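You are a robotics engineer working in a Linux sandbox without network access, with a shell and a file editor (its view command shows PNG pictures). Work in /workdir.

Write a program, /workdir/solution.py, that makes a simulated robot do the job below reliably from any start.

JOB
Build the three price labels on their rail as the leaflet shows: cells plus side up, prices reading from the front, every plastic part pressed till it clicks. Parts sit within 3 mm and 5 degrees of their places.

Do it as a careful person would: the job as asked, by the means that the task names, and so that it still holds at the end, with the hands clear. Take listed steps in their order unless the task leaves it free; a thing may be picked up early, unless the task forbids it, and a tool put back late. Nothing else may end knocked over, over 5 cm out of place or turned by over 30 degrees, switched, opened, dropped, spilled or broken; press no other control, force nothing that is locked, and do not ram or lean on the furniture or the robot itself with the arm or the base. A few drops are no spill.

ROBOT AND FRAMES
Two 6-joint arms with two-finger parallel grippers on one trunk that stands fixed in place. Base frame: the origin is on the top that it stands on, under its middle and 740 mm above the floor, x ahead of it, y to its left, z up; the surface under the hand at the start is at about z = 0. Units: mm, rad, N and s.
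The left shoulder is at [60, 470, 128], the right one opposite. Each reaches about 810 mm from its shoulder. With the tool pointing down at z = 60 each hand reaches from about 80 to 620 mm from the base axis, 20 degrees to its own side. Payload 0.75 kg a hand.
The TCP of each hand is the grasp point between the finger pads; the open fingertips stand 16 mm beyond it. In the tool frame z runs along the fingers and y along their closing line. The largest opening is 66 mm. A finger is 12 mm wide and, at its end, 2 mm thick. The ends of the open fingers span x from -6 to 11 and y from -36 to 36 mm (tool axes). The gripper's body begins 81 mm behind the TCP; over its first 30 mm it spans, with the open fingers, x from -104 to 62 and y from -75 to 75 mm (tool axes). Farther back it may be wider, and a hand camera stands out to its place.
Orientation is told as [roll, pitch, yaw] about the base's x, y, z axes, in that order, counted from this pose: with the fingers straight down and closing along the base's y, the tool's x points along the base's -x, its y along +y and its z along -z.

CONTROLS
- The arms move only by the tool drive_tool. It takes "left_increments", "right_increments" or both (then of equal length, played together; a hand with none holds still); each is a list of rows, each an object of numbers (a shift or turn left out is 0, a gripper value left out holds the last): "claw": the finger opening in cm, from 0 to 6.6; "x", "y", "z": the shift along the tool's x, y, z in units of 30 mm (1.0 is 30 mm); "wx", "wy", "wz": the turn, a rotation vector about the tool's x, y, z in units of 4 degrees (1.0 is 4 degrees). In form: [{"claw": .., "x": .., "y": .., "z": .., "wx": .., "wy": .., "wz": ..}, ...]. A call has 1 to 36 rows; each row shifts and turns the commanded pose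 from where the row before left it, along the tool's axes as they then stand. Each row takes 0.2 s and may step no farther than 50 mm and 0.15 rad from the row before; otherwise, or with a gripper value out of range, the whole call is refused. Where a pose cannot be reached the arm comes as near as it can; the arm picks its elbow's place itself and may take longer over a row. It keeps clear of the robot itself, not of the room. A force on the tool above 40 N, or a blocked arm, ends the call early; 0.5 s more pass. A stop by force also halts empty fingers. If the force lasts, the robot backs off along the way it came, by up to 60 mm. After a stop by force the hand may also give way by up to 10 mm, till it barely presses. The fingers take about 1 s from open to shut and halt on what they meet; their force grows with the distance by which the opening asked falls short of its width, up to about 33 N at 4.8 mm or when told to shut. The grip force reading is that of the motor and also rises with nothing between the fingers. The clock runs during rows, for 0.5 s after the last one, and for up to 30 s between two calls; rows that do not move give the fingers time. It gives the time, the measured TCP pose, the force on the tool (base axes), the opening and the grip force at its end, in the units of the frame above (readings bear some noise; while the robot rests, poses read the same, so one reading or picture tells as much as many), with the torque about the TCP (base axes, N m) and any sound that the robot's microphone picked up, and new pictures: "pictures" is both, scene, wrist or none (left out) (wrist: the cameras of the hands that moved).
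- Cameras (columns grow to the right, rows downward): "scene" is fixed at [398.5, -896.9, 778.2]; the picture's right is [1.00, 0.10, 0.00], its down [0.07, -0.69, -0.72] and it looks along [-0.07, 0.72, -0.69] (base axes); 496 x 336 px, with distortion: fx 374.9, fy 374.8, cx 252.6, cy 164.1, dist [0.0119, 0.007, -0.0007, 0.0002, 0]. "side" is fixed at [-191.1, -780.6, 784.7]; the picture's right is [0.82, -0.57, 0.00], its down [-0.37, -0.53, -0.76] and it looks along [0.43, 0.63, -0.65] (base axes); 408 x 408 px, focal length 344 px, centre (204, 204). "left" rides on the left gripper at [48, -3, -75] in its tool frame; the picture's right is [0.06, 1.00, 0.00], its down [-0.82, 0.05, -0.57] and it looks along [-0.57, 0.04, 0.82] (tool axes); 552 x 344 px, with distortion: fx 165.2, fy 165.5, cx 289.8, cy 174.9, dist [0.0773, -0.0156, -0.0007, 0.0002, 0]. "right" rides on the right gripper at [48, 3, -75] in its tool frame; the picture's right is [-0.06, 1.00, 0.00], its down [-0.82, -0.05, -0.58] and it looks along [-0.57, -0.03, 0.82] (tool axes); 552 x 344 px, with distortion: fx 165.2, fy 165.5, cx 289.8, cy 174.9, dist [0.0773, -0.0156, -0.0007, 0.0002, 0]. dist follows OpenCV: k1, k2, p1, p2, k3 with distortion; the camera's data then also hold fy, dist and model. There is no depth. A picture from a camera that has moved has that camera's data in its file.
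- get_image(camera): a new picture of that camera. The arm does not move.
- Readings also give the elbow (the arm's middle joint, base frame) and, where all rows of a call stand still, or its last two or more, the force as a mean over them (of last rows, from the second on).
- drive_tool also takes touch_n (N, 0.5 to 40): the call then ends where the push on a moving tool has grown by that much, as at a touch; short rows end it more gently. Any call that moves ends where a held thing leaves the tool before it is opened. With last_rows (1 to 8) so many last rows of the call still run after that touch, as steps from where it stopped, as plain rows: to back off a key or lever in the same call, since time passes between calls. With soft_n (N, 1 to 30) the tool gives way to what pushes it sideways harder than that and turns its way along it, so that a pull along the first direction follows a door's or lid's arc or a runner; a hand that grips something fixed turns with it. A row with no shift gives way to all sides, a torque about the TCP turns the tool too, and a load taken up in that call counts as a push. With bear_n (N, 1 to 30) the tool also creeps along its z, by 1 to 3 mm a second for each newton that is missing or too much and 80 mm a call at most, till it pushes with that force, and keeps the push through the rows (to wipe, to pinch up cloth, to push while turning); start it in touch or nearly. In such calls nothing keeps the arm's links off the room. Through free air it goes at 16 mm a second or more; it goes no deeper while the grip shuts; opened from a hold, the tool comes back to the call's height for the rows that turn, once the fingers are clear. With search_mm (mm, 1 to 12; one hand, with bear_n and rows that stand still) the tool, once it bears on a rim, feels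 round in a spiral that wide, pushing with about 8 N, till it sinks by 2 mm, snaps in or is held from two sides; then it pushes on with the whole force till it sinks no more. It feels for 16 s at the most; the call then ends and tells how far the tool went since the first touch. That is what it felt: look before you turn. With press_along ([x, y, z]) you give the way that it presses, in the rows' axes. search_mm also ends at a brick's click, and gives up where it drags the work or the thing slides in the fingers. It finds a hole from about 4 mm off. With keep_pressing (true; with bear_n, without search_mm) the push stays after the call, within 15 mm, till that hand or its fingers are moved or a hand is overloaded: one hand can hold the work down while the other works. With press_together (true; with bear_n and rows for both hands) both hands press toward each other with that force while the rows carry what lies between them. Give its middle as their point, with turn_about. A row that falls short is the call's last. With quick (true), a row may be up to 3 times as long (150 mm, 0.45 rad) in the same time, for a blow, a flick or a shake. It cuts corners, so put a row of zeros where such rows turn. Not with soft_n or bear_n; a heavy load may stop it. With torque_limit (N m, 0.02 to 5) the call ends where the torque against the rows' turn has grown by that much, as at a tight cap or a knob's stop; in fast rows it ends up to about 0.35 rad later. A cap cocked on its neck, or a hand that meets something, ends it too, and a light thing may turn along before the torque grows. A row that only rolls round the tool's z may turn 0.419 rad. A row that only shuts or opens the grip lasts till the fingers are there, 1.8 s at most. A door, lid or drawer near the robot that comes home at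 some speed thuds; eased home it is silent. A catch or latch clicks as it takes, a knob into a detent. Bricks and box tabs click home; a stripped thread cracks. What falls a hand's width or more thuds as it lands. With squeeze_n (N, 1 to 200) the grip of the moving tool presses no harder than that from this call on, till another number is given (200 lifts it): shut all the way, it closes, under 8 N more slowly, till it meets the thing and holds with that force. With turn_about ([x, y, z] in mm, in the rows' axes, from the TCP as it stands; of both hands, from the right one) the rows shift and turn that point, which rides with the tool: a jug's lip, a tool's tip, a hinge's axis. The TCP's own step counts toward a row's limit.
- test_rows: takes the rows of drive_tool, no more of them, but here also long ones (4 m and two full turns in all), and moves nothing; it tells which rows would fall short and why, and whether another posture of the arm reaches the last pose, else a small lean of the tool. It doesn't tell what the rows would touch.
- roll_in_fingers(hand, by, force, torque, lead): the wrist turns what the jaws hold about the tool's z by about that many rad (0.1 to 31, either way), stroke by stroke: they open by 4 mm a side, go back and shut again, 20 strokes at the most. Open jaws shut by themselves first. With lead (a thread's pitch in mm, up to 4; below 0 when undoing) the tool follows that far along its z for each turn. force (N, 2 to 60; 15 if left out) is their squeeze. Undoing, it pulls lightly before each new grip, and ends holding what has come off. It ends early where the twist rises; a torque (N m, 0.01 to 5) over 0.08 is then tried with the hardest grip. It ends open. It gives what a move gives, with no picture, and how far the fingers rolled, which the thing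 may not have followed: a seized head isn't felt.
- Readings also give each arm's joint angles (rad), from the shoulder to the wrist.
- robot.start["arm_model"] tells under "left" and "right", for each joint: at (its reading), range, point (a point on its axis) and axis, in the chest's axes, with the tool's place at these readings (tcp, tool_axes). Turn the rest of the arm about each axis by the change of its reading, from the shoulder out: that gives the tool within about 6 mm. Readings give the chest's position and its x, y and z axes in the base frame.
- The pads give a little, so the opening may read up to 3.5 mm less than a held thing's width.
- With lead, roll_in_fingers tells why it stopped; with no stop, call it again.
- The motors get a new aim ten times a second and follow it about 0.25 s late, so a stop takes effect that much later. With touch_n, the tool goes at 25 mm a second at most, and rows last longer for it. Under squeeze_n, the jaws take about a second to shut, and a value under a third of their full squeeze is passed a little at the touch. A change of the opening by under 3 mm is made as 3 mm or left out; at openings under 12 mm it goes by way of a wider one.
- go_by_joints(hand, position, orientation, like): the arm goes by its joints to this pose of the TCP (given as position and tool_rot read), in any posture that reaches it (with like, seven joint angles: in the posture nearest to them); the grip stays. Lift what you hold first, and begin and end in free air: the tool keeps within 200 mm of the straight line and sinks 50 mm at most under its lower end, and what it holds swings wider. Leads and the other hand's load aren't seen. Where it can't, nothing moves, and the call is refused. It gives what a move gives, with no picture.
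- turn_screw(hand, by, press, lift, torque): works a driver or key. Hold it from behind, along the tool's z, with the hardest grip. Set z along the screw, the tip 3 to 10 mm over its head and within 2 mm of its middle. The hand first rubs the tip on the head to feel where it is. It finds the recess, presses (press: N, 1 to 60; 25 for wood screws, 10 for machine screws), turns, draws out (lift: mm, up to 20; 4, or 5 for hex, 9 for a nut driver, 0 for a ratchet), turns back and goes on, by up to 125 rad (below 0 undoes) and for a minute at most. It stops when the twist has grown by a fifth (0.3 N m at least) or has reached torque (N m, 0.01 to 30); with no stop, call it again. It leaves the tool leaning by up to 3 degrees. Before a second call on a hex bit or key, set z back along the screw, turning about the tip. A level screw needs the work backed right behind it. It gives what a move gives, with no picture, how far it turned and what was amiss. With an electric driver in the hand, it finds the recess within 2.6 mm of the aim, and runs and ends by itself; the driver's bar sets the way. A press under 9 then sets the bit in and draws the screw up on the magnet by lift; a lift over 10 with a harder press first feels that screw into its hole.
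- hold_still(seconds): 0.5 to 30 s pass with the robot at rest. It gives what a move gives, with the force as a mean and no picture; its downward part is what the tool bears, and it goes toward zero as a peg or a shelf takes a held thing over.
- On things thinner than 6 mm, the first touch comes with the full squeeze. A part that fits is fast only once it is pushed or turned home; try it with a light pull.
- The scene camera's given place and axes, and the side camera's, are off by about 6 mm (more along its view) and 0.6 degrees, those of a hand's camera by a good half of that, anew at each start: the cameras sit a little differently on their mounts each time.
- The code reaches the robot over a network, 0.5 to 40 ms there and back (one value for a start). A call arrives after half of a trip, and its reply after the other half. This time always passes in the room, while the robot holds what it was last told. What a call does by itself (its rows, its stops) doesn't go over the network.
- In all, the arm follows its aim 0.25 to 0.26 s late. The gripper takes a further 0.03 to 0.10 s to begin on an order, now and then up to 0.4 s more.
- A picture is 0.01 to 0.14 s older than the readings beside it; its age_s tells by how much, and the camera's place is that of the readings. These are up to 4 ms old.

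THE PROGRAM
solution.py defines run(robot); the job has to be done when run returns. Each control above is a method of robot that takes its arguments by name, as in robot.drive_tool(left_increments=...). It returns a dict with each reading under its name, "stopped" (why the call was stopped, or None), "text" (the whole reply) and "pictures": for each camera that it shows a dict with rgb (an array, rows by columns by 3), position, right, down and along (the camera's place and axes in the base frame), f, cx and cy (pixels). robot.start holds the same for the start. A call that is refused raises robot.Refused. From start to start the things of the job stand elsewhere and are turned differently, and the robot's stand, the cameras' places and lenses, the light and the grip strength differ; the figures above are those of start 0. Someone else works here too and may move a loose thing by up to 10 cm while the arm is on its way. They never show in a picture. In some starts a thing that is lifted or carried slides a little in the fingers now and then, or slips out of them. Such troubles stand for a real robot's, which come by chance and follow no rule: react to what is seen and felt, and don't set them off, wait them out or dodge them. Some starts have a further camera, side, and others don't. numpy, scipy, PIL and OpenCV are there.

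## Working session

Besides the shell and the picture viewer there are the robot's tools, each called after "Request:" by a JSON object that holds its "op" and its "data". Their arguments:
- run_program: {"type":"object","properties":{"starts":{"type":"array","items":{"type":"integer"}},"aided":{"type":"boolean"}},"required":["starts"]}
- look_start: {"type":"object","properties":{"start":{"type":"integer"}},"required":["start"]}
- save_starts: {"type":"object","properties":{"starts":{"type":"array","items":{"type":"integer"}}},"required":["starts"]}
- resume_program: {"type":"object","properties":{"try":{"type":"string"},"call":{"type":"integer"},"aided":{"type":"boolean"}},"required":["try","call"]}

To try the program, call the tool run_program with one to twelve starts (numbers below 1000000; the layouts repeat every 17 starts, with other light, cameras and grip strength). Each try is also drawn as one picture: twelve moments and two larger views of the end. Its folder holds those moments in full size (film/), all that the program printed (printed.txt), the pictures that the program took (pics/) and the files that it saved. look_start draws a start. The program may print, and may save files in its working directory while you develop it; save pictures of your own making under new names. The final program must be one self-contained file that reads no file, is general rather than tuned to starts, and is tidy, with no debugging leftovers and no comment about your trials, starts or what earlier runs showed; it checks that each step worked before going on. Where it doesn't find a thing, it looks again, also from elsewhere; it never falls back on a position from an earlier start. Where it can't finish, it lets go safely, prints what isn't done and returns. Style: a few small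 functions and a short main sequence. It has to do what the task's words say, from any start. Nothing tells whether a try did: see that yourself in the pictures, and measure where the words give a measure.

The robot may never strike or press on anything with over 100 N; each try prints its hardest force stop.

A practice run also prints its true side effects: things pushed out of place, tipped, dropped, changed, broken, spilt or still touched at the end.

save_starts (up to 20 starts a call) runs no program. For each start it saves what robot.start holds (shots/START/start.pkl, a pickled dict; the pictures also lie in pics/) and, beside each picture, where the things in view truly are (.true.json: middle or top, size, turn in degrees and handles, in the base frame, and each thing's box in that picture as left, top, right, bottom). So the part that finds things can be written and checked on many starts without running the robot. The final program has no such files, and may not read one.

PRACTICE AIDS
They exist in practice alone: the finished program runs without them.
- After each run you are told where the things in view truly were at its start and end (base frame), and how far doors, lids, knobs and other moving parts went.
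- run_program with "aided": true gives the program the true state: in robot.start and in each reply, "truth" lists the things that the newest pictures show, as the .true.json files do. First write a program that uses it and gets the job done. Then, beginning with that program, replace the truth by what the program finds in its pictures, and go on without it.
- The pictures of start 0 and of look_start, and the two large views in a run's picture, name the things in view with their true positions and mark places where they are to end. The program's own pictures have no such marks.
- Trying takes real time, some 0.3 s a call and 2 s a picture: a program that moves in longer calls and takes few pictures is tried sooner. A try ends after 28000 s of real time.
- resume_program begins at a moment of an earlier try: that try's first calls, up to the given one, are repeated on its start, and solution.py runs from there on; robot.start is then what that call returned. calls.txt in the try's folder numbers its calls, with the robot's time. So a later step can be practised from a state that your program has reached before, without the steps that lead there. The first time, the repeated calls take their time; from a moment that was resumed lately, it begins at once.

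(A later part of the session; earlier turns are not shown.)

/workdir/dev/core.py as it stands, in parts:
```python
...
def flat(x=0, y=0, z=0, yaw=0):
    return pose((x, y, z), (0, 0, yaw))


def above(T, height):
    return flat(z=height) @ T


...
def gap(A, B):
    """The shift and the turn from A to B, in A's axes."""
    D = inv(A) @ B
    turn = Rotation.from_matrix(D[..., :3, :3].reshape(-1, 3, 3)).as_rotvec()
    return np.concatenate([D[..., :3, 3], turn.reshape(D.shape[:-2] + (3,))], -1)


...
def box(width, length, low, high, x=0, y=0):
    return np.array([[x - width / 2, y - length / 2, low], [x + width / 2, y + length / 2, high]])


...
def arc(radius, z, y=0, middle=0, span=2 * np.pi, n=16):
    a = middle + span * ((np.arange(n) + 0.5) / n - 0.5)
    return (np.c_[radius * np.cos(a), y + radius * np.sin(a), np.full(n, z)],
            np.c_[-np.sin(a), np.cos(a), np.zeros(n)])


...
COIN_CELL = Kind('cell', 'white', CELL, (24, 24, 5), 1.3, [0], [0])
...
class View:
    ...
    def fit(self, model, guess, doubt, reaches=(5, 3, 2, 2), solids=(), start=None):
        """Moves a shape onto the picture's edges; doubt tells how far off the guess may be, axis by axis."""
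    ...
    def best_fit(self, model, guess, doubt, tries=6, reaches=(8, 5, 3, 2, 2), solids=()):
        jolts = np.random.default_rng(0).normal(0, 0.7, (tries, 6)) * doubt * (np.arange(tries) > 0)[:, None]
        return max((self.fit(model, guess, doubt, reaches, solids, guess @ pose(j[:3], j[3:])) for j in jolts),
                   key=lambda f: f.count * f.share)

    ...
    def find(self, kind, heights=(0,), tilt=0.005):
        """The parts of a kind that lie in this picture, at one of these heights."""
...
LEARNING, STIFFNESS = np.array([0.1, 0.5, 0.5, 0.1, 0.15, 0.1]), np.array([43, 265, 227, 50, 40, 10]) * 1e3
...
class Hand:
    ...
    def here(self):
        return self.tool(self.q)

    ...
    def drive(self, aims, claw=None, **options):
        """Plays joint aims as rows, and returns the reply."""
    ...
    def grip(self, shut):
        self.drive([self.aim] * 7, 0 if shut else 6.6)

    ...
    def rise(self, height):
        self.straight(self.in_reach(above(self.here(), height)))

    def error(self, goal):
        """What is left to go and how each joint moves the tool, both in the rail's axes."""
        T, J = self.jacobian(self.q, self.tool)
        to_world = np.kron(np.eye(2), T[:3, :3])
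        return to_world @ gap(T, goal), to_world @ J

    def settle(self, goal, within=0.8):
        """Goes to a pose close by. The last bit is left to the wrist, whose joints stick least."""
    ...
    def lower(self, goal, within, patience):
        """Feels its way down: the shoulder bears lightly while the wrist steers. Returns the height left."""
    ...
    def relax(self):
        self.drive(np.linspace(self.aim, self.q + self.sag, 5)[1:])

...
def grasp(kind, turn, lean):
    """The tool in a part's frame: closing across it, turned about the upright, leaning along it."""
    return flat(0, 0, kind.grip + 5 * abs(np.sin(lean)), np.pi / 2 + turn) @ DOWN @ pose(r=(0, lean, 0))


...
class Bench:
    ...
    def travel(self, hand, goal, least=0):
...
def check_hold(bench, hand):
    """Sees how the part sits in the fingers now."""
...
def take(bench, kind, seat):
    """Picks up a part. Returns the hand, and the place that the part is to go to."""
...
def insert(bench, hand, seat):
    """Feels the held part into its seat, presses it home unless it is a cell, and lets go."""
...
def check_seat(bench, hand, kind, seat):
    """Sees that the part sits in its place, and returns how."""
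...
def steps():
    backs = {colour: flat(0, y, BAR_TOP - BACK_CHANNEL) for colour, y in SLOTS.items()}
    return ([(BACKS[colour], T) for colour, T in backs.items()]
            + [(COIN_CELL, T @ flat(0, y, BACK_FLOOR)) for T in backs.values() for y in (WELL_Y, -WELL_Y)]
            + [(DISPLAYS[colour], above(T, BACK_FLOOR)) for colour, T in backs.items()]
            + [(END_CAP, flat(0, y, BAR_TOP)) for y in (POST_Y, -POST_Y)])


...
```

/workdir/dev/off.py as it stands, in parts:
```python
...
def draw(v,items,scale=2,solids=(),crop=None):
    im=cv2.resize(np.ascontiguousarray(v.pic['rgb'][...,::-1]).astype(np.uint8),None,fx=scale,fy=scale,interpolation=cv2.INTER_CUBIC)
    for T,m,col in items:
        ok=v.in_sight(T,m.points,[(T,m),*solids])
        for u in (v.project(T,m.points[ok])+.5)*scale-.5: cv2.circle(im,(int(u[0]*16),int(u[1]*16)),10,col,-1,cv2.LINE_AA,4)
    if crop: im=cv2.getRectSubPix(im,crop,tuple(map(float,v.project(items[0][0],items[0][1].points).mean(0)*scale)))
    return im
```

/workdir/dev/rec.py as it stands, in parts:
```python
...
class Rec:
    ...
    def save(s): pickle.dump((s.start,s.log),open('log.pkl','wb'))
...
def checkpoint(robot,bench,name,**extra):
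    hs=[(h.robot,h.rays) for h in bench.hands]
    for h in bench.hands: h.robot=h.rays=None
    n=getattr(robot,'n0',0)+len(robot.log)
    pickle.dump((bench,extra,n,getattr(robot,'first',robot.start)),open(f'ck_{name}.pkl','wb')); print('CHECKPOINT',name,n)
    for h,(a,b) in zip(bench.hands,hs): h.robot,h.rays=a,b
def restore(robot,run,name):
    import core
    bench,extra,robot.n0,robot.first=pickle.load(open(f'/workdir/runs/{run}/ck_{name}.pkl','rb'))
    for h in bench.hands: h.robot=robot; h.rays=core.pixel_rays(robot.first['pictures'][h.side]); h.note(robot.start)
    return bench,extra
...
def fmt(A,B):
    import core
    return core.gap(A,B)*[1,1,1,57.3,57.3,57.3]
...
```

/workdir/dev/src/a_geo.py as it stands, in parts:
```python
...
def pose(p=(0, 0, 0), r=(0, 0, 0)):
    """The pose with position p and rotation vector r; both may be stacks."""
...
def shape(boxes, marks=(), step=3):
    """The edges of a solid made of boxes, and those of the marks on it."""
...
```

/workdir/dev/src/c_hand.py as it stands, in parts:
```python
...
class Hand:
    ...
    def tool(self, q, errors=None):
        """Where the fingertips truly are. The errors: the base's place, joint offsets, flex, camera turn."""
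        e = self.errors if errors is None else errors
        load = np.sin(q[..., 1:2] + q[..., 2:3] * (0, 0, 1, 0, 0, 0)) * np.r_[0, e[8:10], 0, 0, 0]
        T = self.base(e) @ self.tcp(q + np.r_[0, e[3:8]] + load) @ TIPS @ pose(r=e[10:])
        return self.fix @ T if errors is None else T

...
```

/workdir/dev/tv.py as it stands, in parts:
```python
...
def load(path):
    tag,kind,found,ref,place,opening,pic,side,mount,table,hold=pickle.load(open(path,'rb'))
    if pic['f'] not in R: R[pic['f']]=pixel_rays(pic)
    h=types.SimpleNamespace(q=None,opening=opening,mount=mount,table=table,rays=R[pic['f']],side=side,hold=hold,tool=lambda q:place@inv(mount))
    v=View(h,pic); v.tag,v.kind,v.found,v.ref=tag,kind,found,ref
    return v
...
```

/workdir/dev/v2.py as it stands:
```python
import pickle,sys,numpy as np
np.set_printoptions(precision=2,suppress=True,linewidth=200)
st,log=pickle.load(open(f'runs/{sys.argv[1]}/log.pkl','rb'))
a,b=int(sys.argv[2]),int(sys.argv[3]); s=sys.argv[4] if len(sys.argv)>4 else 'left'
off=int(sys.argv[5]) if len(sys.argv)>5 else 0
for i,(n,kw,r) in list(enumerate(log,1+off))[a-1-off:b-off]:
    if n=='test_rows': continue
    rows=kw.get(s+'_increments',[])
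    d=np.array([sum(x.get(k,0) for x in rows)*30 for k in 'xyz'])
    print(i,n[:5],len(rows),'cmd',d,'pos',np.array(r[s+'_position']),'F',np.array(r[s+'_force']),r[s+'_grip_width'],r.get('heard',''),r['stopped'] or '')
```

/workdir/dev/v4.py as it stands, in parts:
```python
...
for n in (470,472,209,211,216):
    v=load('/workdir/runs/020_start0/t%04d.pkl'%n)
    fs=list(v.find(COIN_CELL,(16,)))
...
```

Request:
{"op": "run_program", "data": {"starts": [0]}}

```text
start 0: the program crashed; ended at 541 s after 455 calls; force stops 0; side effects: prices cell is still touched; picture: runs/021_start0/film.png
truly, at the start (base frame, mm): coin cell middle [250.0, 18.0, 19.0], turned -94.0 degrees; coin cell middle [247.0, -38.0, 19.0], turned -69.0 degrees; coin cell middle [243.0, -94.0, 19.0], turned -69.0 degrees; coin cell middle [240.0, -150.0, 19.0], turned -44.0 degrees; coin cell middle [236.0, -206.0, 19.0], turned -44.0 degrees; coin cell middle [233.0, -262.0, 19.0], turned -19.0 degrees; blue label back middle [129.0, 102.0, 9.0], turned -127.0 degrees; blue price display middle [547.0, -460.0, 6.0], turned -169.0 degrees; pink label back middle [452.0, 68.0, 9.0], turned 15.0 degrees; pink price display middle [462.0, -181.0, 6.0], turned -144.0 degrees; orange label back middle [259.0, 148.0, 9.0], turned 112.0 degrees; orange price display middle [293.0, -373.0, 6.0], turned 179.0 degrees; black end cap middle [433.0, 222.0, 9.0], turned 145.0 degrees; black end cap middle [438.0, -302.0, 9.0], turned -175.0 degrees; cell holder middle [241.0, -122.0, 8.0], turned -94.0 degrees; price rail leaflet middle [630.0, -122.0, 133.0], turned -90.0 degrees
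truly, at the end (base frame, mm): coin cell middle [330.0, 6.0, 55.0], turned -95.0 degrees; coin cell middle [247.0, -38.0, 19.0], turned -69.0 degrees; coin cell middle [243.0, -94.0, 19.0], turned -69.0 degrees; coin cell middle [240.0, -150.0, 19.0], turned -44.0 degrees; coin cell middle [236.0, -206.0, 19.0], turned -44.0 degrees; coin cell middle [233.0, -262.0, 19.0], turned -19.0 degrees; blue label back middle [330.0, -10.0, 24.0], turned 90.0 degrees; blue price display middle [547.0, -460.0, 6.0], turned -169.0 degrees; pink label back middle [330.0, -110.0, 24.0], turned -90.0 degrees; pink price display middle [462.0, -181.0, 6.0], turned -144.0 degrees; orange label back middle [330.0, -210.0, 24.0], turned 90.0 degrees; orange price display middle [293.0, -373.0, 6.0], turned 179.0 degrees; black end cap middle [433.0, 222.0, 9.0], turned 145.0 degrees; black end cap middle [438.0, -302.0, 9.0], turned -175.0 degrees; cell holder middle [241.0, -122.0, 8.0], turned -94.0 degrees; price rail leaflet middle [630.0, -122.0, 133.0], turned -90.0 degrees
08 seat r 1 [ 0.07  0.3  -0.23  0.33 -0.3   0.4 ] 0.91/265 w65.9  rail [ 0.96  0.14  1.58  0.32 -0.09 -0.33] 0.94/317
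CHECKPOINT s3 308
STEP 3 cell
  plan cell left [3.14 0.  ] seat 0.1
  #317 sight l 4 [-0.02 -0.86 10.36  0.03  0.01  0.  ]  w65.9  rail [-0.25 -0.59  0.49 -0.02  0.28 -0.13] 0.90/452
  #319 sight l 3 [  0.26  -3.38 -10.26   0.     0.     0.  ]  w65.9  rail [-0.11  0.04 -0.14  0.02  0.2   0.01] 0.88/423
  #325 hold l 1 [ 0.06  0.28  0.27 -0.37  0.05 -0.  ] 0.97/30 w22.8  rail [0.15 0.05 0.02 0.05 0.1  0.05] 0.93/342
  #329 hold l 1 [-0.04  0.24  0.25 -0.19 -0.03 -0.  ] 1.00/31 w22.8  rail [ 0.14 -0.5  -0.03 -0.06 -0.12  0.03] 0.94/284
  #331 hold l 1 [-0.08  0.12  0.27 -0.15 -0.03 -0.  ] 1.00/29 w22.8  rail [-0.14 -0.13 -0.19 -0.01 -0.12 -0.11] 0.92/277
  lowered 3.3 False [0.15 0.9  3.34 0.18 0.88 0.15] [-1.8, 2.9, 15.9]
  #352 hold l 1 [-0.01  0.47  1.28 -1.41  0.01 -0.  ] 1.00/29 w22.8  rail [ 0.14  0.37  0.06  0.01 -0.06  0.03] 0.96/297
  #355 hold l 1 [ 0.01  0.23  0.66 -0.82 -0.   -0.  ] 1.00/29 w22.8  rail [-0.16 -0.32  0.1  -0.04  0.14 -0.03] 0.94/288
  lowered 5.6 False [ 0.16  1.15  5.62 -0.13  1.16  0.01] [-9.1, 17.8, 9.6]
  #385 hold l 1 [-0.08  0.18  0.55 -1.15 -0.03  0.  ] 1.00/30 w22.8  rail [-0.04  0.51 -0.32  0.14 -0.02  0.02] 0.95/294
  #389 hold l 1 [-0.05 -0.04 -0.17  0.13  0.   -0.  ] 1.00/29 w22.8  rail [ 0.15 -0.35  0.32 -0.16  0.07  0.07] 0.92/283
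  lowered 3.7 False [ 0.17 -1.33  3.67 -0.79  1.08  0.01] [-5.4, 10.8, 15.5]
  #417 hold l 1 [ 0.08  2.1   0.7  -1.19  0.01 -0.  ] 1.00/30 w23.0  rail [-0.19 -0.05  0.24 -0.02 -0.15 -0.06] 0.96/312
  #420 hold l 1 [ 0.03  0.09  0.39 -0.53  0.01 -0.  ] 1.00/30 w23.0  rail [-0.03  0.08 -0.04 -0.05  0.05  0.05] 0.91/280
  lowered 3.6 False [0.27 1.27 3.68 0.53 1.33 0.15] [-3.5, 7.7, 17.5]
cell: it does not go in
Traceback (most recent call last):
  File "solution.py", line 7, in run
    try: main(R,0,14)
         ~~~~^^^^^^^^
  File "/workdir/dev/core.py", line 891, in main
    install(bench, kind, seat)
    ~~~~~~~^^^^^^^^^^^^^^^^^^^
  File "/workdir/dev/core.py", line 863, in install
    insert(bench, hand, goal)
    ~~~~~~^^^^^^^^^^^^^^^^^^^
  File "/workdir/dev/core.py", line 843, in insert
    raise Trouble('it does not go in')
core.Trouble: it does not go in
```

```bash
cd /workdir; sed -n '/STEP 2/,/STEP 3/p' runs/021_start0/printed.txt; python dev/v2.py 021_start0 331 350 | cut -c1-110; python - <<'E'
import cv2,pickle,numpy as np
r='runs/021_start0/'
L=[pickle.load(open(r+'t%04d.pkl'%n,'rb')) for n in (319,331,420)]
ims=[cv2.resize(x[6]['rgb'][70:230,215:365,::-1],None,fx=3,fy=3,interpolation=cv2.INTER_CUBIC) for x in L]
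cv2.imwrite('v/a.png',np.hstack(ims))
np.set_printoptions(precision=2,suppress=True)
print(L[1][-1][:3,3],L[2][-1][:3,3])
E
```

```text
STEP 2 orange back
  plan orange back right [ 0.   -0.45] seat 5.3
  #270 sight r 1 [ 3.35  1.17 -2.11 -1.83 -0.15 -0.19]  w65.9  norail 0.00/0
  #272 sight r 1 [-0.18  1.16 -0.28  0.28  0.19  0.2 ]  w65.9  norail 0.00/0
  #278 hold r 1 [ 0.27 -1.89  1.33  1.41 -0.01  0.01] 0.84/231 w49.1  norail 0.00/0
  #282 hold r 1 [ 0.04 -0.17  0.07  0.02 -0.02  0.02] 0.79/218 w49.1  rail [ 1.5   0.4   0.22  0.01 -0.07 -0.34] 0.89/143
  #285 hold r 1 [-0.    0.06 -0.04  0.03 -0.01 -0.03] 0.81/223 w49.1  rail [-1.17 -0.73 -1.66 -0.54  0.3   0.39] 0.88/169
   #304 drive_tool heard: snap
  lowered 2.7 True [-0.16  0.24  0.43 -0.45  0.59  0.18] [1.2, 2.4, 20.4]
  #308 seat r 1 [ 0.07  0.3  -0.23  0.33 -0.3   0.4 ] 0.91/265 w65.9  rail [ 0.96  0.14  1.58  0.32 -0.09 -0.33] 0.94/317
CHECKPOINT s3 308
STEP 3 cell
331 drive 1 cmd [-0.  0.  0.] pos [329.7   4.5  59.9] F [-2.4  3.1 -1. ] 22.8  
332 drive 4 cmd [ 0.26 -0.19  2.47] pos [331.    3.4  59. ] F [-0.2  0.2  0.1] 22.8  
333 drive 4 cmd [ 0.7  -0.47  0.89] pos [329.4   5.   56. ] F [ 0.8 -0.6 -0.1] 22.8  
334 drive 4 cmd [-0.15  0.39 -0.48] pos [329.6   4.2  57.8] F [ 1.4 -2.2  1.1] 22.8  
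335 drive 2 cmd [ 0.3  -0.58 -0.28] pos [329.4   4.5  57.7] F [ 1.7 -2.4  1.6] 22.8  
336 drive 2 cmd [ 0.56 -0.23  4.45] pos [328.9   4.8  54.5] F [ 3.  -1.6  1.2] 22.8  
337 drive 2 cmd [0.36 0.05 4.51] pos [329.1   5.3  52.6] F [-2.4  3.9  0.6] 22.8  
338 drive 2 cmd [-0.21  0.07  1.83] pos [329.1   5.3  52.3] F [-2.3  2.2  3.1] 22.8  
339 drive 2 cmd [-0.24  0.08  1.52] pos [329.1   5.3  52.1] F [-0.4  2.1  3.5] 22.8  
340 drive 2 cmd [-0.23  0.08  1.52] pos [329.5   5.5  51.1] F [-1.9  4.3  4.3] 22.8  
341 drive 2 cmd [-0.34 -0.11  1.52] pos [329.6   5.6  51. ] F [-4.8  8.4  5.7] 22.8  
342 drive 2 cmd [-0.44 -0.15  0.51] pos [329.6   5.5  51. ] F [-3.1  5.4  7.8] 22.8  
343 drive 2 cmd [-0.34 -0.14  1.52] pos [329.6   5.5  51. ] F [-5.2 11.4  8.3] 22.8  
344 drive 2 cmd [-0.33 -0.14  1.52] pos [329.6   5.5  51. ] F [-5.2 10.3  8.4] 22.8  
345 drive 2 cmd [-0.33 -0.14  1.52] pos [329.6   5.5  50.9] F [-3.2  5.  12.6] 22.8  
346 drive 2 cmd [-0.39 -0.12  1.03] pos [329.6   5.5  50.9] F [-2.9  6.5 14.3] 22.8  
347 drive 2 cmd [-0.52 -0.08  0.  ] pos [329.6   5.5  51. ] F [-5.7 11.5 12.7] 22.8  
348 drive 2 cmd [-0.53 -0.07 -0.1 ] pos [329.6   5.5  51. ] F [-3.3  7.5 14.8] 22.8  
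349 drive 2 cmd [-0.49 -0.01  0.04] pos [329.6   5.6  51. ] F [-1.8  2.9 15.9] 22.8  
350 drive 4 cmd [  3.8    1.72 -14.6 ] pos [329.7   5.7  51. ] F [0.1 0.2 0.8] 22.8  
[-0.02 -0.49  1.5 ] [ 0.12 -3.47 -1.93]
```

View /workdir/v/a.png

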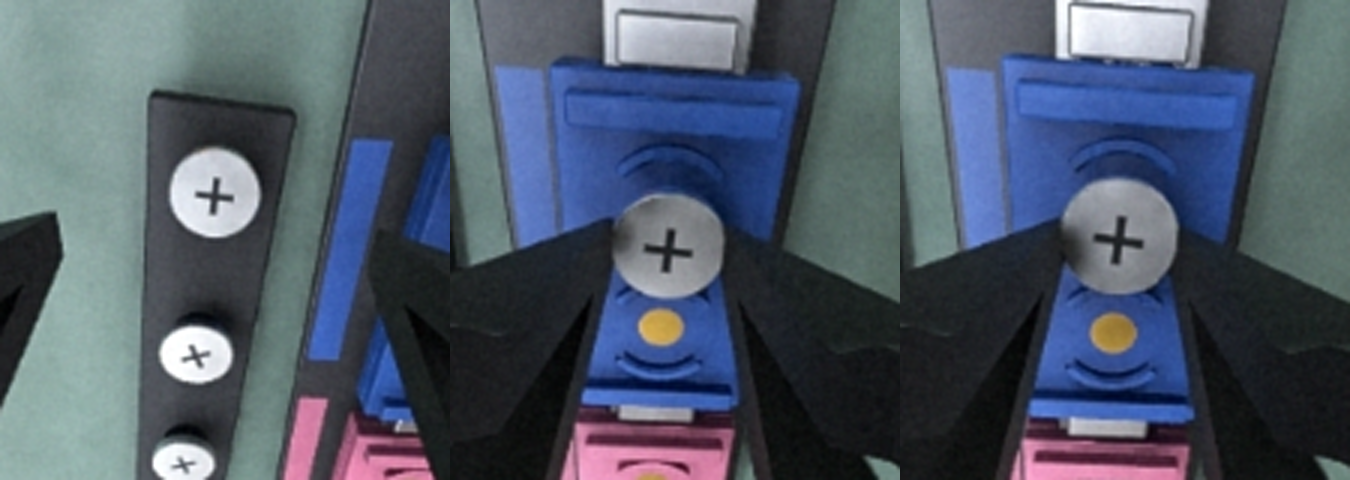

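```bash
cd /workdir; cat > solution.py <<'E'
import sys
sys.path.insert(0,'/workdir/dev')
from core import *
from rec import *
import core
def run(robot):
    R=Rec(robot); bench,_=restore(R,'021_start0','s3')
    kind,seat=steps()[3]
    try:
        hand,goal=take(bench,kind,seat)
        bench.travel(hand, above(seat @ hand.hold, 28))
        check_hold(bench,hand); hand.settle(above(seat @ hand.hold, 12)); check_hold(bench,hand)
        checkpoint(R,bench,'over')
        core.BEARING=0.006
        for dy in (-1,-2,-3,0,1,2,-1.5,-0.5):
            g=flat(0,dy)@seat
            hand.settle(above(g @ hand.hold, 9),0.5)
            left=hand.lower(g@hand.hold,-2,0)
            f=hand.reply['left_force']; T=hand.here()@inv(hand.hold)
            r=hand.drive([hand.aim],pictures='wrist')
            print('dy',dy,fmt(seat,T),f,[t['centre'] for t in r['truth'] if t['name']=='coin cell' and t['centre'][0]>300],hand.hold[:3,3])
            check_hold(bench,hand)
            hand.relax(); hand.rise(8)
    finally: R.save()
E
```

```text
(no output)
```

Request:
{"op": "resume_program", "data": {"try": "021_start0", "call": 308, "aided": true}}

```text
start 0: the program ran to its end; ended at 548 s after 151 calls; force stops 0; side effects: prices cell is still touched; picture: runs/022_start0/film.png
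truly, at the start (base frame, mm): coin cell middle [250.0, 18.0, 19.0], turned -94.0 degrees; coin cell middle [247.0, -38.0, 19.0], turned -69.0 degrees; coin cell middle [243.0, -94.0, 19.0], turned -69.0 degrees; coin cell middle [240.0, -150.0, 19.0], turned -44.0 degrees; coin cell middle [236.0, -206.0, 19.0], turned -44.0 degrees; coin cell middle [233.0, -262.0, 19.0], turned -19.0 degrees; blue label back middle [129.0, 102.0, 9.0], turned -127.0 degrees; blue price display middle [547.0, -460.0, 6.0], turned -169.0 degrees; pink label back middle [452.0, 68.0, 9.0], turned 15.0 degrees; pink price display middle [462.0, -181.0, 6.0], turned -144.0 degrees; orange label back middle [259.0, 148.0, 9.0], turned 112.0 degrees; orange price display middle [293.0, -373.0, 6.0], turned 179.0 degrees; black end cap middle [433.0, 222.0, 9.0], turned 145.0 degrees; black end cap middle [438.0, -302.0, 9.0], turned -175.0 degrees; cell holder middle [241.0, -122.0, 8.0], turned -94.0 degrees; price rail leaflet middle [630.0, -122.0, 133.0], turned -90.0 degrees
truly, at the end (base frame, mm): coin cell middle [329.0, 5.0, 40.0], turned -95.0 degrees; coin cell middle [247.0, -38.0, 19.0], turned -69.0 degrees; coin cell middle [243.0, -94.0, 19.0], turned -69.0 degrees; coin cell middle [240.0, -150.0, 19.0], turned -44.0 degrees; coin cell middle [236.0, -206.0, 19.0], turned -44.0 degrees; coin cell middle [233.0, -262.0, 19.0], turned -19.0 degrees; blue label back middle [330.0, -10.0, 24.0], turned 90.0 degrees; blue price display middle [547.0, -460.0, 6.0], turned -169.0 degrees; pink label back middle [330.0, -110.0, 24.0], turned -90.0 degrees; pink price display middle [462.0, -181.0, 6.0], turned -144.0 degrees; orange label back middle [330.0, -210.0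, 24.0], turned 90.0 degrees; orange price display middle [293.0, -373.0, 6.0], turned 179.0 degrees; black end cap middle [433.0, 222.0, 9.0], turned 145.0 degrees; black end cap middle [438.0, -302.0, 9.0], turned -175.0 degrees; cell holder middle [241.0, -122.0, 8.0], turned -94.0 degrees; price rail leaflet middle [630.0, -122.0, 133.0], turned -90.0 degrees
  plan cell left [3.14 0.  ] seat 0.1
  #317 sight l 3 [-0.05 -0.89 10.38  0.03  0.01  0.  ]  w65.9  rail [ 0.04 -0.26  0.39 -0.01  0.26 -0.05] 0.89/441
  #319 sight l 3 [  0.29  -3.23 -10.08   0.     0.     0.  ]  w65.9  rail [-0.31 -0.23 -0.2   0.07  0.23 -0.02] 0.89/423
  #324 hold l 1 [ 0.05  0.35  0.2  -0.46  0.03 -0.  ] 0.97/29 w22.8  rail [ 0.22  0.23  0.11 -0.02  0.06  0.04] 0.91/332
  #328 hold l 1 [-0.03  0.29  0.45 -0.69 -0.03  0.  ] 1.00/30 w22.8  rail [ 0.02  0.36  0.02 -0.03 -0.05 -0.08] 0.95/294
  #331 hold l 1 [-0.06  0.03 -0.01  0.11 -0.03  0.  ] 1.00/30 w22.8  rail [-0.13 -0.88 -0.37  0.03 -0.14  0.05] 0.93/286
CHECKPOINT over 331
dy -1 [ 0.47 -0.29  4.14 -0.01  0.62 -0.12] [-6.6, 12.3, 5.7] [[330.0, 5.0, 32.0]] [ 0.04 -0.27  0.27]
  #354 hold l 1 [ 0.02  0.61  1.55 -2.05 -0.   -0.  ] 1.00/30 w22.8  rail [-0.09 -0.05 -0.11 -0.04  0.1  -0.05] 0.93/281
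dy -2 [ 0.16 -2.49  7.45  0.18 -0.1  -0.06] [-1.7, 2.0, 5.2] [[330.0, 2.0, 34.0]] [ 0.02 -0.83 -1.31]
  #373 hold l 1 [-0.05  0.16  0.49 -0.88  0.   -0.  ] 1.00/29 w22.8  rail [ 0.3   0.8   0.49 -0.06  0.12  0.07] 0.87/263
dy -3 [ 0.3  -3.48  7.62 -0.18 -0.19 -0.14] [0.6, -2.0, 6.1] [[330.0, 1.0, 34.0]] [ 0.07 -0.97 -1.82]
  #388 hold l 1 [-0.02  0.03  0.12 -0.47  0.01 -0.  ] 1.00/29 w22.8  rail [-0.37 -0.33 -0.02  0.04 -0.07 -0.1 ] 0.91/271
dy 0 [ 0.37  0.64  6.25  0.2   0.03 -0.07] [-5.4, 8.7, 1.7] [[330.0, 5.0, 32.0]] [ 0.09 -0.98 -1.95]
  #402 hold l 1 [-0.04 -0.05 -0.01 -0.1   0.01 -0.  ] 1.00/30 w22.8  rail [ 0.38 -0.04 -0.25 -0.01  0.01  0.11] 0.92/279
dy 1 [-0.38  1.25  5.91  0.17  0.17  0.03] [-2.4, 6.3, 0.1] [[330.0, 6.0, 32.0]] [ 0.13 -0.93 -1.94]
  #412 hold l 1 [-0.06  0.04  0.06  0.06  0.01  0.  ] 1.00/30 w22.8  rail [-0.03 -0.24 -0.07 -0.02  0.08 -0.02] 0.91/277
dy 2 [-0.28  2.1   6.98  0.17  0.09 -0.01] [-3.1, 6.0, 0.3] [[330.0, 7.0, 33.0]] [ 0.19 -0.97 -2.  ]
  #430 hold l 1 [ 0.03  0.04  0.11 -0.12  0.01 -0.  ] 1.00/30 w22.7  rail [-0.18 -0.29 -0.07 -0.04 -0.07 -0.07] 0.92/281
dy -1.5 [ 0.43 -1.27  8.19 -0.03  0.33 -0.12] [-1.4, 5.6, 5.8] [[331.0, 3.0, 34.0]] [ 0.16 -1.   -2.11]
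  #444 hold l 1 [-0.04  0.02  0.    0.09  0.01  0.  ] 1.00/30 w22.8  rail [-0.21  0.37  0.02  0.05  0.03  0.02] 0.91/278
dy -0.5 [ 0.17 -1.24  7.58 -0.29  0.05 -0.07] [1.5, -2.4, 3.2] [[330.0, 3.0, 33.0]] [ 0.2  -1.03 -2.11]
  #457 hold l 1 [-0.01  0.02  0.16 -0.2   0.02 -0.  ] 1.00/30 w22.8  rail [ 0.06  0.01 -0.06  0.01  0.01 -0.01] 0.90/276
```

```bash
cd /workdir
cat > solution.py <<'E'
import sys
sys.path.insert(0,'/workdir/dev')
from core import *
from rec import *
import core
def run(robot):
    R=Rec(robot); bench,_=restore(R,'022_start0','over')
    kind,seat=steps()[3]; hand=bench.hands[0]
    def tell(tag):
        r=hand.drive([hand.aim],pictures='wrist')
        print(tag,fmt(seat,hand.here()@inv(hand.hold))[:3],r['left_force'],[(t['centre'],t['foot_top_z'],t['tilt']) for t in r['truth'] if t['name']=='coin cell' and t['centre'][0]>300])
    try:
        g=flat(0,0.7)@seat
        hand.settle(above(g @ hand.hold, 9),0.5); tell('over')
        left=hand.lower(g@hand.hold,-2,0); tell('low')
        start, give = hand.aim, -hand.error(hand.here())[1][2] / STIFFNESS
        for f in (4,8,12,16):
            hand.drive([start + give * f] * 3); tell('push%d'%f)
        hand.relax(); tell('relaxed'); hand.grip(False); tell('open'); hand.load=None; hand.rise(45); tell('up')
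        check_seat(bench,hand,kind,seat)
    finally: R.save()
E
```

```text
(no output)
```

Request:
{"op": "resume_program", "data": {"try": "022_start0", "call": 331, "aided": true}}

```text
start 0: the program ran to its end; ended at 453 s after 37 calls; force stops 0; side effects: none; picture: runs/023_start0/film.png
truly, at the start (base frame, mm): coin cell middle [250.0, 18.0, 19.0], turned -94.0 degrees; coin cell middle [247.0, -38.0, 19.0], turned -69.0 degrees; coin cell middle [243.0, -94.0, 19.0], turned -69.0 degrees; coin cell middle [240.0, -150.0, 19.0], turned -44.0 degrees; coin cell middle [236.0, -206.0, 19.0], turned -44.0 degrees; coin cell middle [233.0, -262.0, 19.0], turned -19.0 degrees; blue label back middle [129.0, 102.0, 9.0], turned -127.0 degrees; blue price display middle [547.0, -460.0, 6.0], turned -169.0 degrees; pink label back middle [452.0, 68.0, 9.0], turned 15.0 degrees; pink price display middle [462.0, -181.0, 6.0], turned -144.0 degrees; orange label back middle [259.0, 148.0, 9.0], turned 112.0 degrees; orange price display middle [293.0, -373.0, 6.0], turned 179.0 degrees; black end cap middle [433.0, 222.0, 9.0], turned 145.0 degrees; black end cap middle [438.0, -302.0, 9.0], turned -175.0 degrees; cell holder middle [241.0, -122.0, 8.0], turned -94.0 degrees; price rail leaflet middle [630.0, -122.0, 133.0], turned -90.0 degrees
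truly, at the end (base frame, mm): coin cell middle [329.0, 6.0, 32.0], turned -94.0 degrees; coin cell middle [247.0, -38.0, 19.0], turned -69.0 degrees; coin cell middle [243.0, -94.0, 19.0], turned -69.0 degrees; coin cell middle [240.0, -150.0, 19.0], turned -44.0 degrees; coin cell middle [236.0, -206.0, 19.0], turned -44.0 degrees; coin cell middle [233.0, -262.0, 19.0], turned -19.0 degrees; blue label back middle [330.0, -10.0, 24.0], turned 90.0 degrees; blue price display middle [547.0, -460.0, 6.0], turned -169.0 degrees; pink label back middle [330.0, -110.0, 24.0], turned -90.0 degrees; pink price display middle [462.0, -181.0, 6.0], turned -144.0 degrees; orange label back middle [330.0, -210.0, 24.0], turned 90.0 degrees; orange price display middle [293.0, -373.0, 6.0], turned 179.0 degrees; black end cap middle [433.0, 222.0, 9.0], turned 145.0 degrees; black end cap middle [438.0, -302.0, 9.0], turned -175.0 degrees; cell holder middle [241.0, -122.0, 8.0], turned -94.0 degrees; price rail leaflet middle [630.0, -122.0, 133.0], turned -90.0 degrees
over [0.34 0.54 8.1 ] [4.2, -5.8, -0.8] [([330.0, 5.0, 37.0], [34.0, 39.0], 1)]
low [0.27 0.86 3.21] [-4.1, 5.7, 3.6] [([330.0, 6.0, 32.0], [28.0, 35.0], 5)]
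push4 [0.26 0.76 3.11] [-3.6, 8.1, 8.6] [([330.0, 6.0, 32.0], [28.0, 35.0], 5)]
push8 [0.16 0.77 3.11] [-2.4, 4.1, 13.8] [([330.0, 6.0, 32.0], [28.0, 35.0], 5)]
push12 [0.06 0.76 3.11] [0.1, -2.1, 19.1] [([330.0, 6.0, 32.0], [28.0, 35.0], 5)]
push16 [0.05 0.78 3.01] [-4.3, 6.6, 20.5] [([330.0, 6.0, 32.0], [28.0, 35.0], 5)]
relaxed [-0.6   1.52  3.3 ] [-0.2, 1.1, -0.9] [([329.0, 6.0, 32.0], [28.0, 35.0], 5)]
open [0.27 1.83 3.63] [0.4, -1.0, -0.6] [([329.0, 6.0, 32.0], [28.0, 35.0], 4)]
up [ 0.23  3.08 46.56] [4.0, -7.4, 0.5] [([329.0, 6.0, 32.0], [28.0, 35.0], 4)]
  #368 seat l 1 [-0.18  0.09  1.14 -0.37  0.05  0.  ] 1.00/48 w65.9  rail [ 0.13  0.99  0.38  0.04 -0.15 -0.03] 0.96/432
```

```bash
cd /workdir; python - <<'E'
import cv2,pickle,numpy as np
r='runs/023_start0/'
x=pickle.load(open(r+'t0368.pkl','rb'))
st,log=pickle.load(open(r+'log.pkl','rb'))
P=[l[2]['pictures']['left']['rgb'] for l in log if l[2].get('pictures')]
ims=[cv2.resize(P[-3][100:240,230:350,::-1],None,fx=5,fy=5,interpolation=cv2.INTER_CUBIC),cv2.resize(x[6]['rgb'][150:250,235:335,::-1],None,fx=7,fy=7,interpolation=cv2.INTER_CUBIC)]
cv2.imwrite('v/a.png',np.hstack(ims))
print([t for t in log[-2][2]['truth'] if 'blue label' in t['name'] or t['centre'][0]==329])
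E
```

```text
[{'name': 'coin cell', 'centre': [329.0, 6.0, 32.0], 'size': [24.0, 24.0, 5.0], 'yaw': -94.0, 'tilt': 4, 'foot_top_z': [28.0, 35.0]}, {'name': 'blue label back', 'centre': [330.0, -10.0, 24.0], 'size': [90.0, 50.0, 18.0], 'yaw': 90.0, 'tilt': 0, 'foot_top_z': [15.0, 34.0]}]
```

View /workdir/v/a.png

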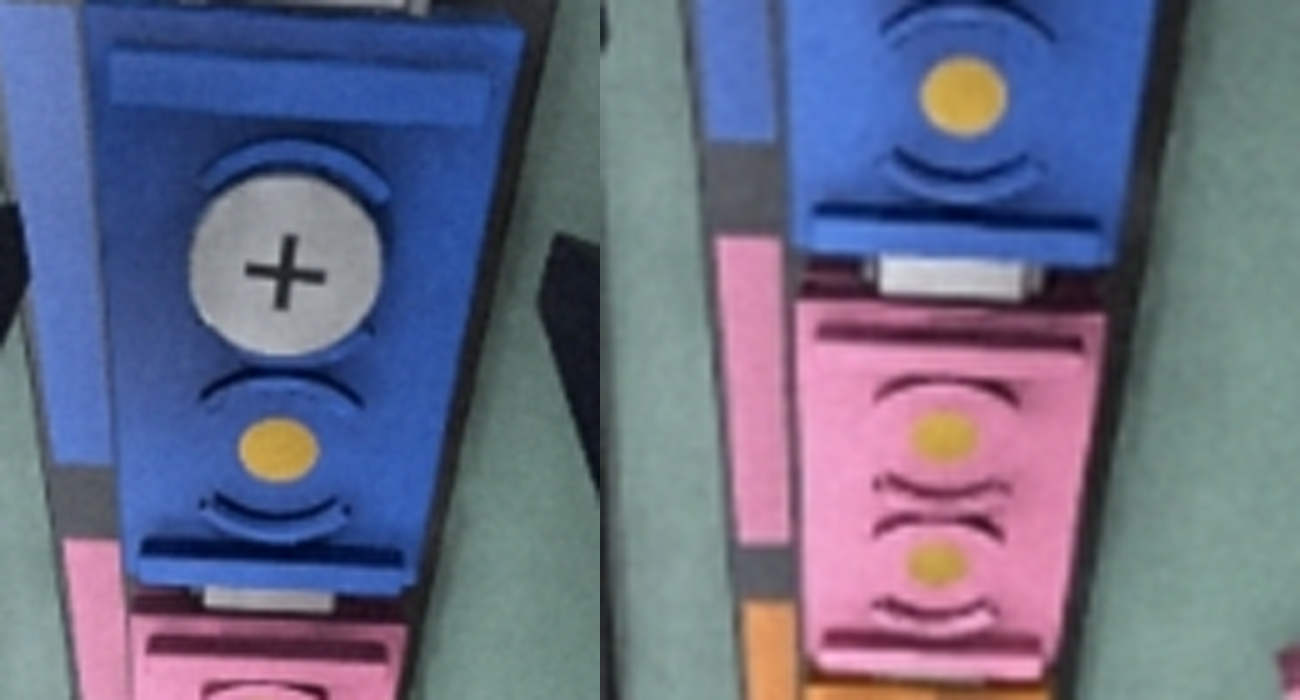

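```bash
cd /workdir; cat > solution.py <<'E'
import sys
sys.path.insert(0,'/workdir/dev')
from core import *
from rec import *
import core
def run(robot):
    R=Rec(robot); bench,_=restore(R,'022_start0','over')
    kind,seat=steps()[3]; hand=bench.hands[0]
    def tell(tag):
        r=hand.drive([hand.aim],pictures='wrist')
        print(tag,fmt(seat,hand.here()@inv(hand.hold))[:3],r['left_force'],[(t['centre'],t['foot_top_z'],t['tilt']) for t in r['truth'] if t['name']=='coin cell' and t['centre'][0]>300])
    try:
        for dy in (2,2.7,3.5,1.3,4.5,2,6):
            g=flat(0,dy)@seat
            hand.settle(above(g @ hand.hold, 9),0.5)
            left=hand.lower(g@hand.hold,-2,0); tell('low %.1f'%dy)
            hand.relax(); hand.rise(8)
    finally: R.save()
E
```

```text
(no output)
```

Request:
{"op": "resume_program", "data": {"try": "022_start0", "call": 331, "aided": true}}

```text
start 0: the program ran to its end; ended at 563 s after 150 calls; force stops 0; side effects: prices cell is still touched; picture: runs/024_start0/film.png
truly, at the start (base frame, mm): coin cell middle [250.0, 18.0, 19.0], turned -94.0 degrees; coin cell middle [247.0, -38.0, 19.0], turned -69.0 degrees; coin cell middle [243.0, -94.0, 19.0], turned -69.0 degrees; coin cell middle [240.0, -150.0, 19.0], turned -44.0 degrees; coin cell middle [236.0, -206.0, 19.0], turned -44.0 degrees; coin cell middle [233.0, -262.0, 19.0], turned -19.0 degrees; blue label back middle [129.0, 102.0, 9.0], turned -127.0 degrees; blue price display middle [547.0, -460.0, 6.0], turned -169.0 degrees; pink label back middle [452.0, 68.0, 9.0], turned 15.0 degrees; pink price display middle [462.0, -181.0, 6.0], turned -144.0 degrees; orange label back middle [259.0, 148.0, 9.0], turned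 112.0 degrees; orange price display middle [293.0, -373.0, 6.0], turned 179.0 degrees; black end cap middle [433.0, 222.0, 9.0], turned 145.0 degrees; black end cap middle [438.0, -302.0, 9.0], turned -175.0 degrees; cell holder middle [241.0, -122.0, 8.0], turned -94.0 degrees; price rail leaflet middle [630.0, -122.0, 133.0], turned -90.0 degrees
truly, at the end (base frame, mm): coin cell middle [327.0, 15.0, 41.0], turned -96.0 degrees; coin cell middle [247.0, -38.0, 19.0], turned -69.0 degrees; coin cell middle [243.0, -94.0, 19.0], turned -69.0 degrees; coin cell middle [240.0, -150.0, 19.0], turned -44.0 degrees; coin cell middle [236.0, -206.0, 19.0], turned -44.0 degrees; coin cell middle [233.0, -262.0, 19.0], turned -19.0 degrees; blue label back middle [330.0, -10.0, 24.0], turned 90.0 degrees; blue price display middle [547.0, -460.0, 6.0], turned -169.0 degrees; pink label back middle [330.0, -110.0, 24.0], turned -90.0 degrees; pink price display middle [462.0, -181.0, 6.0], turned -144.0 degrees; orange label back middle [330.0, -210.0, 24.0], turned 90.0 degrees; orange price display middle [293.0, -373.0, 6.0], turned 179.0 degrees; black end cap middle [433.0, 222.0, 9.0], turned 145.0 degrees; black end cap middle [438.0, -302.0, 9.0], turned -175.0 degrees; cell holder middle [241.0, -122.0, 8.0], turned -94.0 degrees; price rail leaflet middle [630.0, -122.0, 133.0], turned -90.0 degrees
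low 2.0 [0.07 2.05 3.6 ] [-2.3, 2.7, 1.5] [([330.0, 7.0, 32.0], [29.0, 35.0], 1)]
low 2.7 [-0.01  2.    2.73] [-0.6, 1.2, 5.4] [([330.0, 7.0, 31.0], [28.0, 34.0], 1)]
low 3.5 [0.14 2.19 2.76] [2.4, -4.5, 4.5] [([330.0, 7.0, 31.0], [28.0, 34.0], 2)]
low 1.3 [0.6  1.02 4.36] [0.5, 0.2, 4.1] [([330.0, 6.0, 33.0], [30.0, 35.0], 1)]
low 4.5 [0.04 4.07 4.5 ] [-2.0, 2.3, -0.3] [([330.0, 9.0, 33.0], [29.0, 37.0], 6)]
low 2.0 [0.74 1.62 2.21] [0.5, 0.2, 8.0] [([330.0, 7.0, 31.0], [28.0, 33.0], 0)]
low 6.0 [-0.69  6.88  5.83] [-3.1, 5.7, 2.3] [([329.0, 12.0, 34.0], [31.0, 37.0], 1)]
```

```bash
cd /workdir
cat > dev/v6.py <<'E'
from tv import *
import glob,off
def make(rt=11.82,rb=11.82,zb=0.2):
    return shape([],[arc(rt,5,n=40),arc(rb,zb,n=32)])._replace(boxes=[box(23*np.cos(a),23*np.sin(a),0,5) for a in np.arange(1,7)*np.pi/14])
M=make(); ims=[]
for run,ns in (('020_start0',(477,483,548)),('021_start0',(325,331,352,420)),('022_start0',(324,328,331,354,402,457))):
  for n in ns:
    v=load('/workdir/runs/%s/t%04d.pkl'%(run,n)); tool=v.place@inv(v.hand.mount)
    G=tool@inv(flat(0,0,1.3)@pose(r=(0,0,0))@np.array([[0,1,0,0],[1,0,0,0],[0,0,-1,0],[0,0,0,1.]]))
    f=v.best_fit(M,G,(.4,3,3,.08,.01,.01),6,(6,4,3,2,1.5)); h=inv(f.pose)@tool
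    print(run,n,h[:3,3],np.degrees(gap(G,f.pose)[3]).round(1),round(f.share,2),f.count)
    if n in (483,331,457): ims.append(off.draw(v,[(f.pose,M,(0,255,0))],6,crop=(330,330)))
for n in (470,472,209):
    v=load('/workdir/runs/020_start0/t%04d.pkl'%n)
    for f in list(v.find(COIN_CELL,(16,)))[-2:]:
        f=v.fit(M,flat(*f.pose[:2,3],16),(3,3,3,.01,.01,.01)); print(n,f.pose[:3,3],round(f.share,2),f.count)
cv2.imwrite('/workdir/v/a.png',np.hstack(ims))
E
cd dev; python v6.py
```

```text
020_start0 477 [-0.02 -0.78 -1.47] -3.9 0.97 34
020_start0 483 [ 0.04 -0.9  -1.64] -4.0 0.91 32
020_start0 548 [ 0.04 -0.91 -1.64] -3.9 0.89 31
021_start0 325 [-0.01  0.15  2.31] -0.5 0.94 34
021_start0 331 [ 0.06 -0.29  1.74] -1.0 0.81 29
021_start0 352 [ 0.   -0.92  0.02] -2.5 0.74 25
021_start0 420 [ 0.01 -2.83 -0.9 ] -6.4 0.77 30
022_start0 324 [-0.04  0.39  1.26] -1.4 0.94 34
022_start0 328 [0.   0.15 0.85] -2.4 0.86 30
022_start0 331 [0.03 0.13 0.94] -1.9 0.86 31
022_start0 354 [ 0.   -0.55 -0.89] -4.1 0.71 25
022_start0 402 [ 0.12 -0.74 -1.46] -4.7 0.74 26
022_start0 457 [ 0.05 -0.53 -1.1 ] -5.4 0.74 26
470 [-83.02  72.62  15.81] 0.78 45
470 [-79.51 127.97  15.46] 0.82 49
472 [-83.24  72.82  15.9 ] 0.86 50
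472 [-79.81 128.16  15.75] 0.83 48
209 [-83.    72.97  15.78] 0.86 51
209 [-79.39 128.4   15.61] 0.92 54
```

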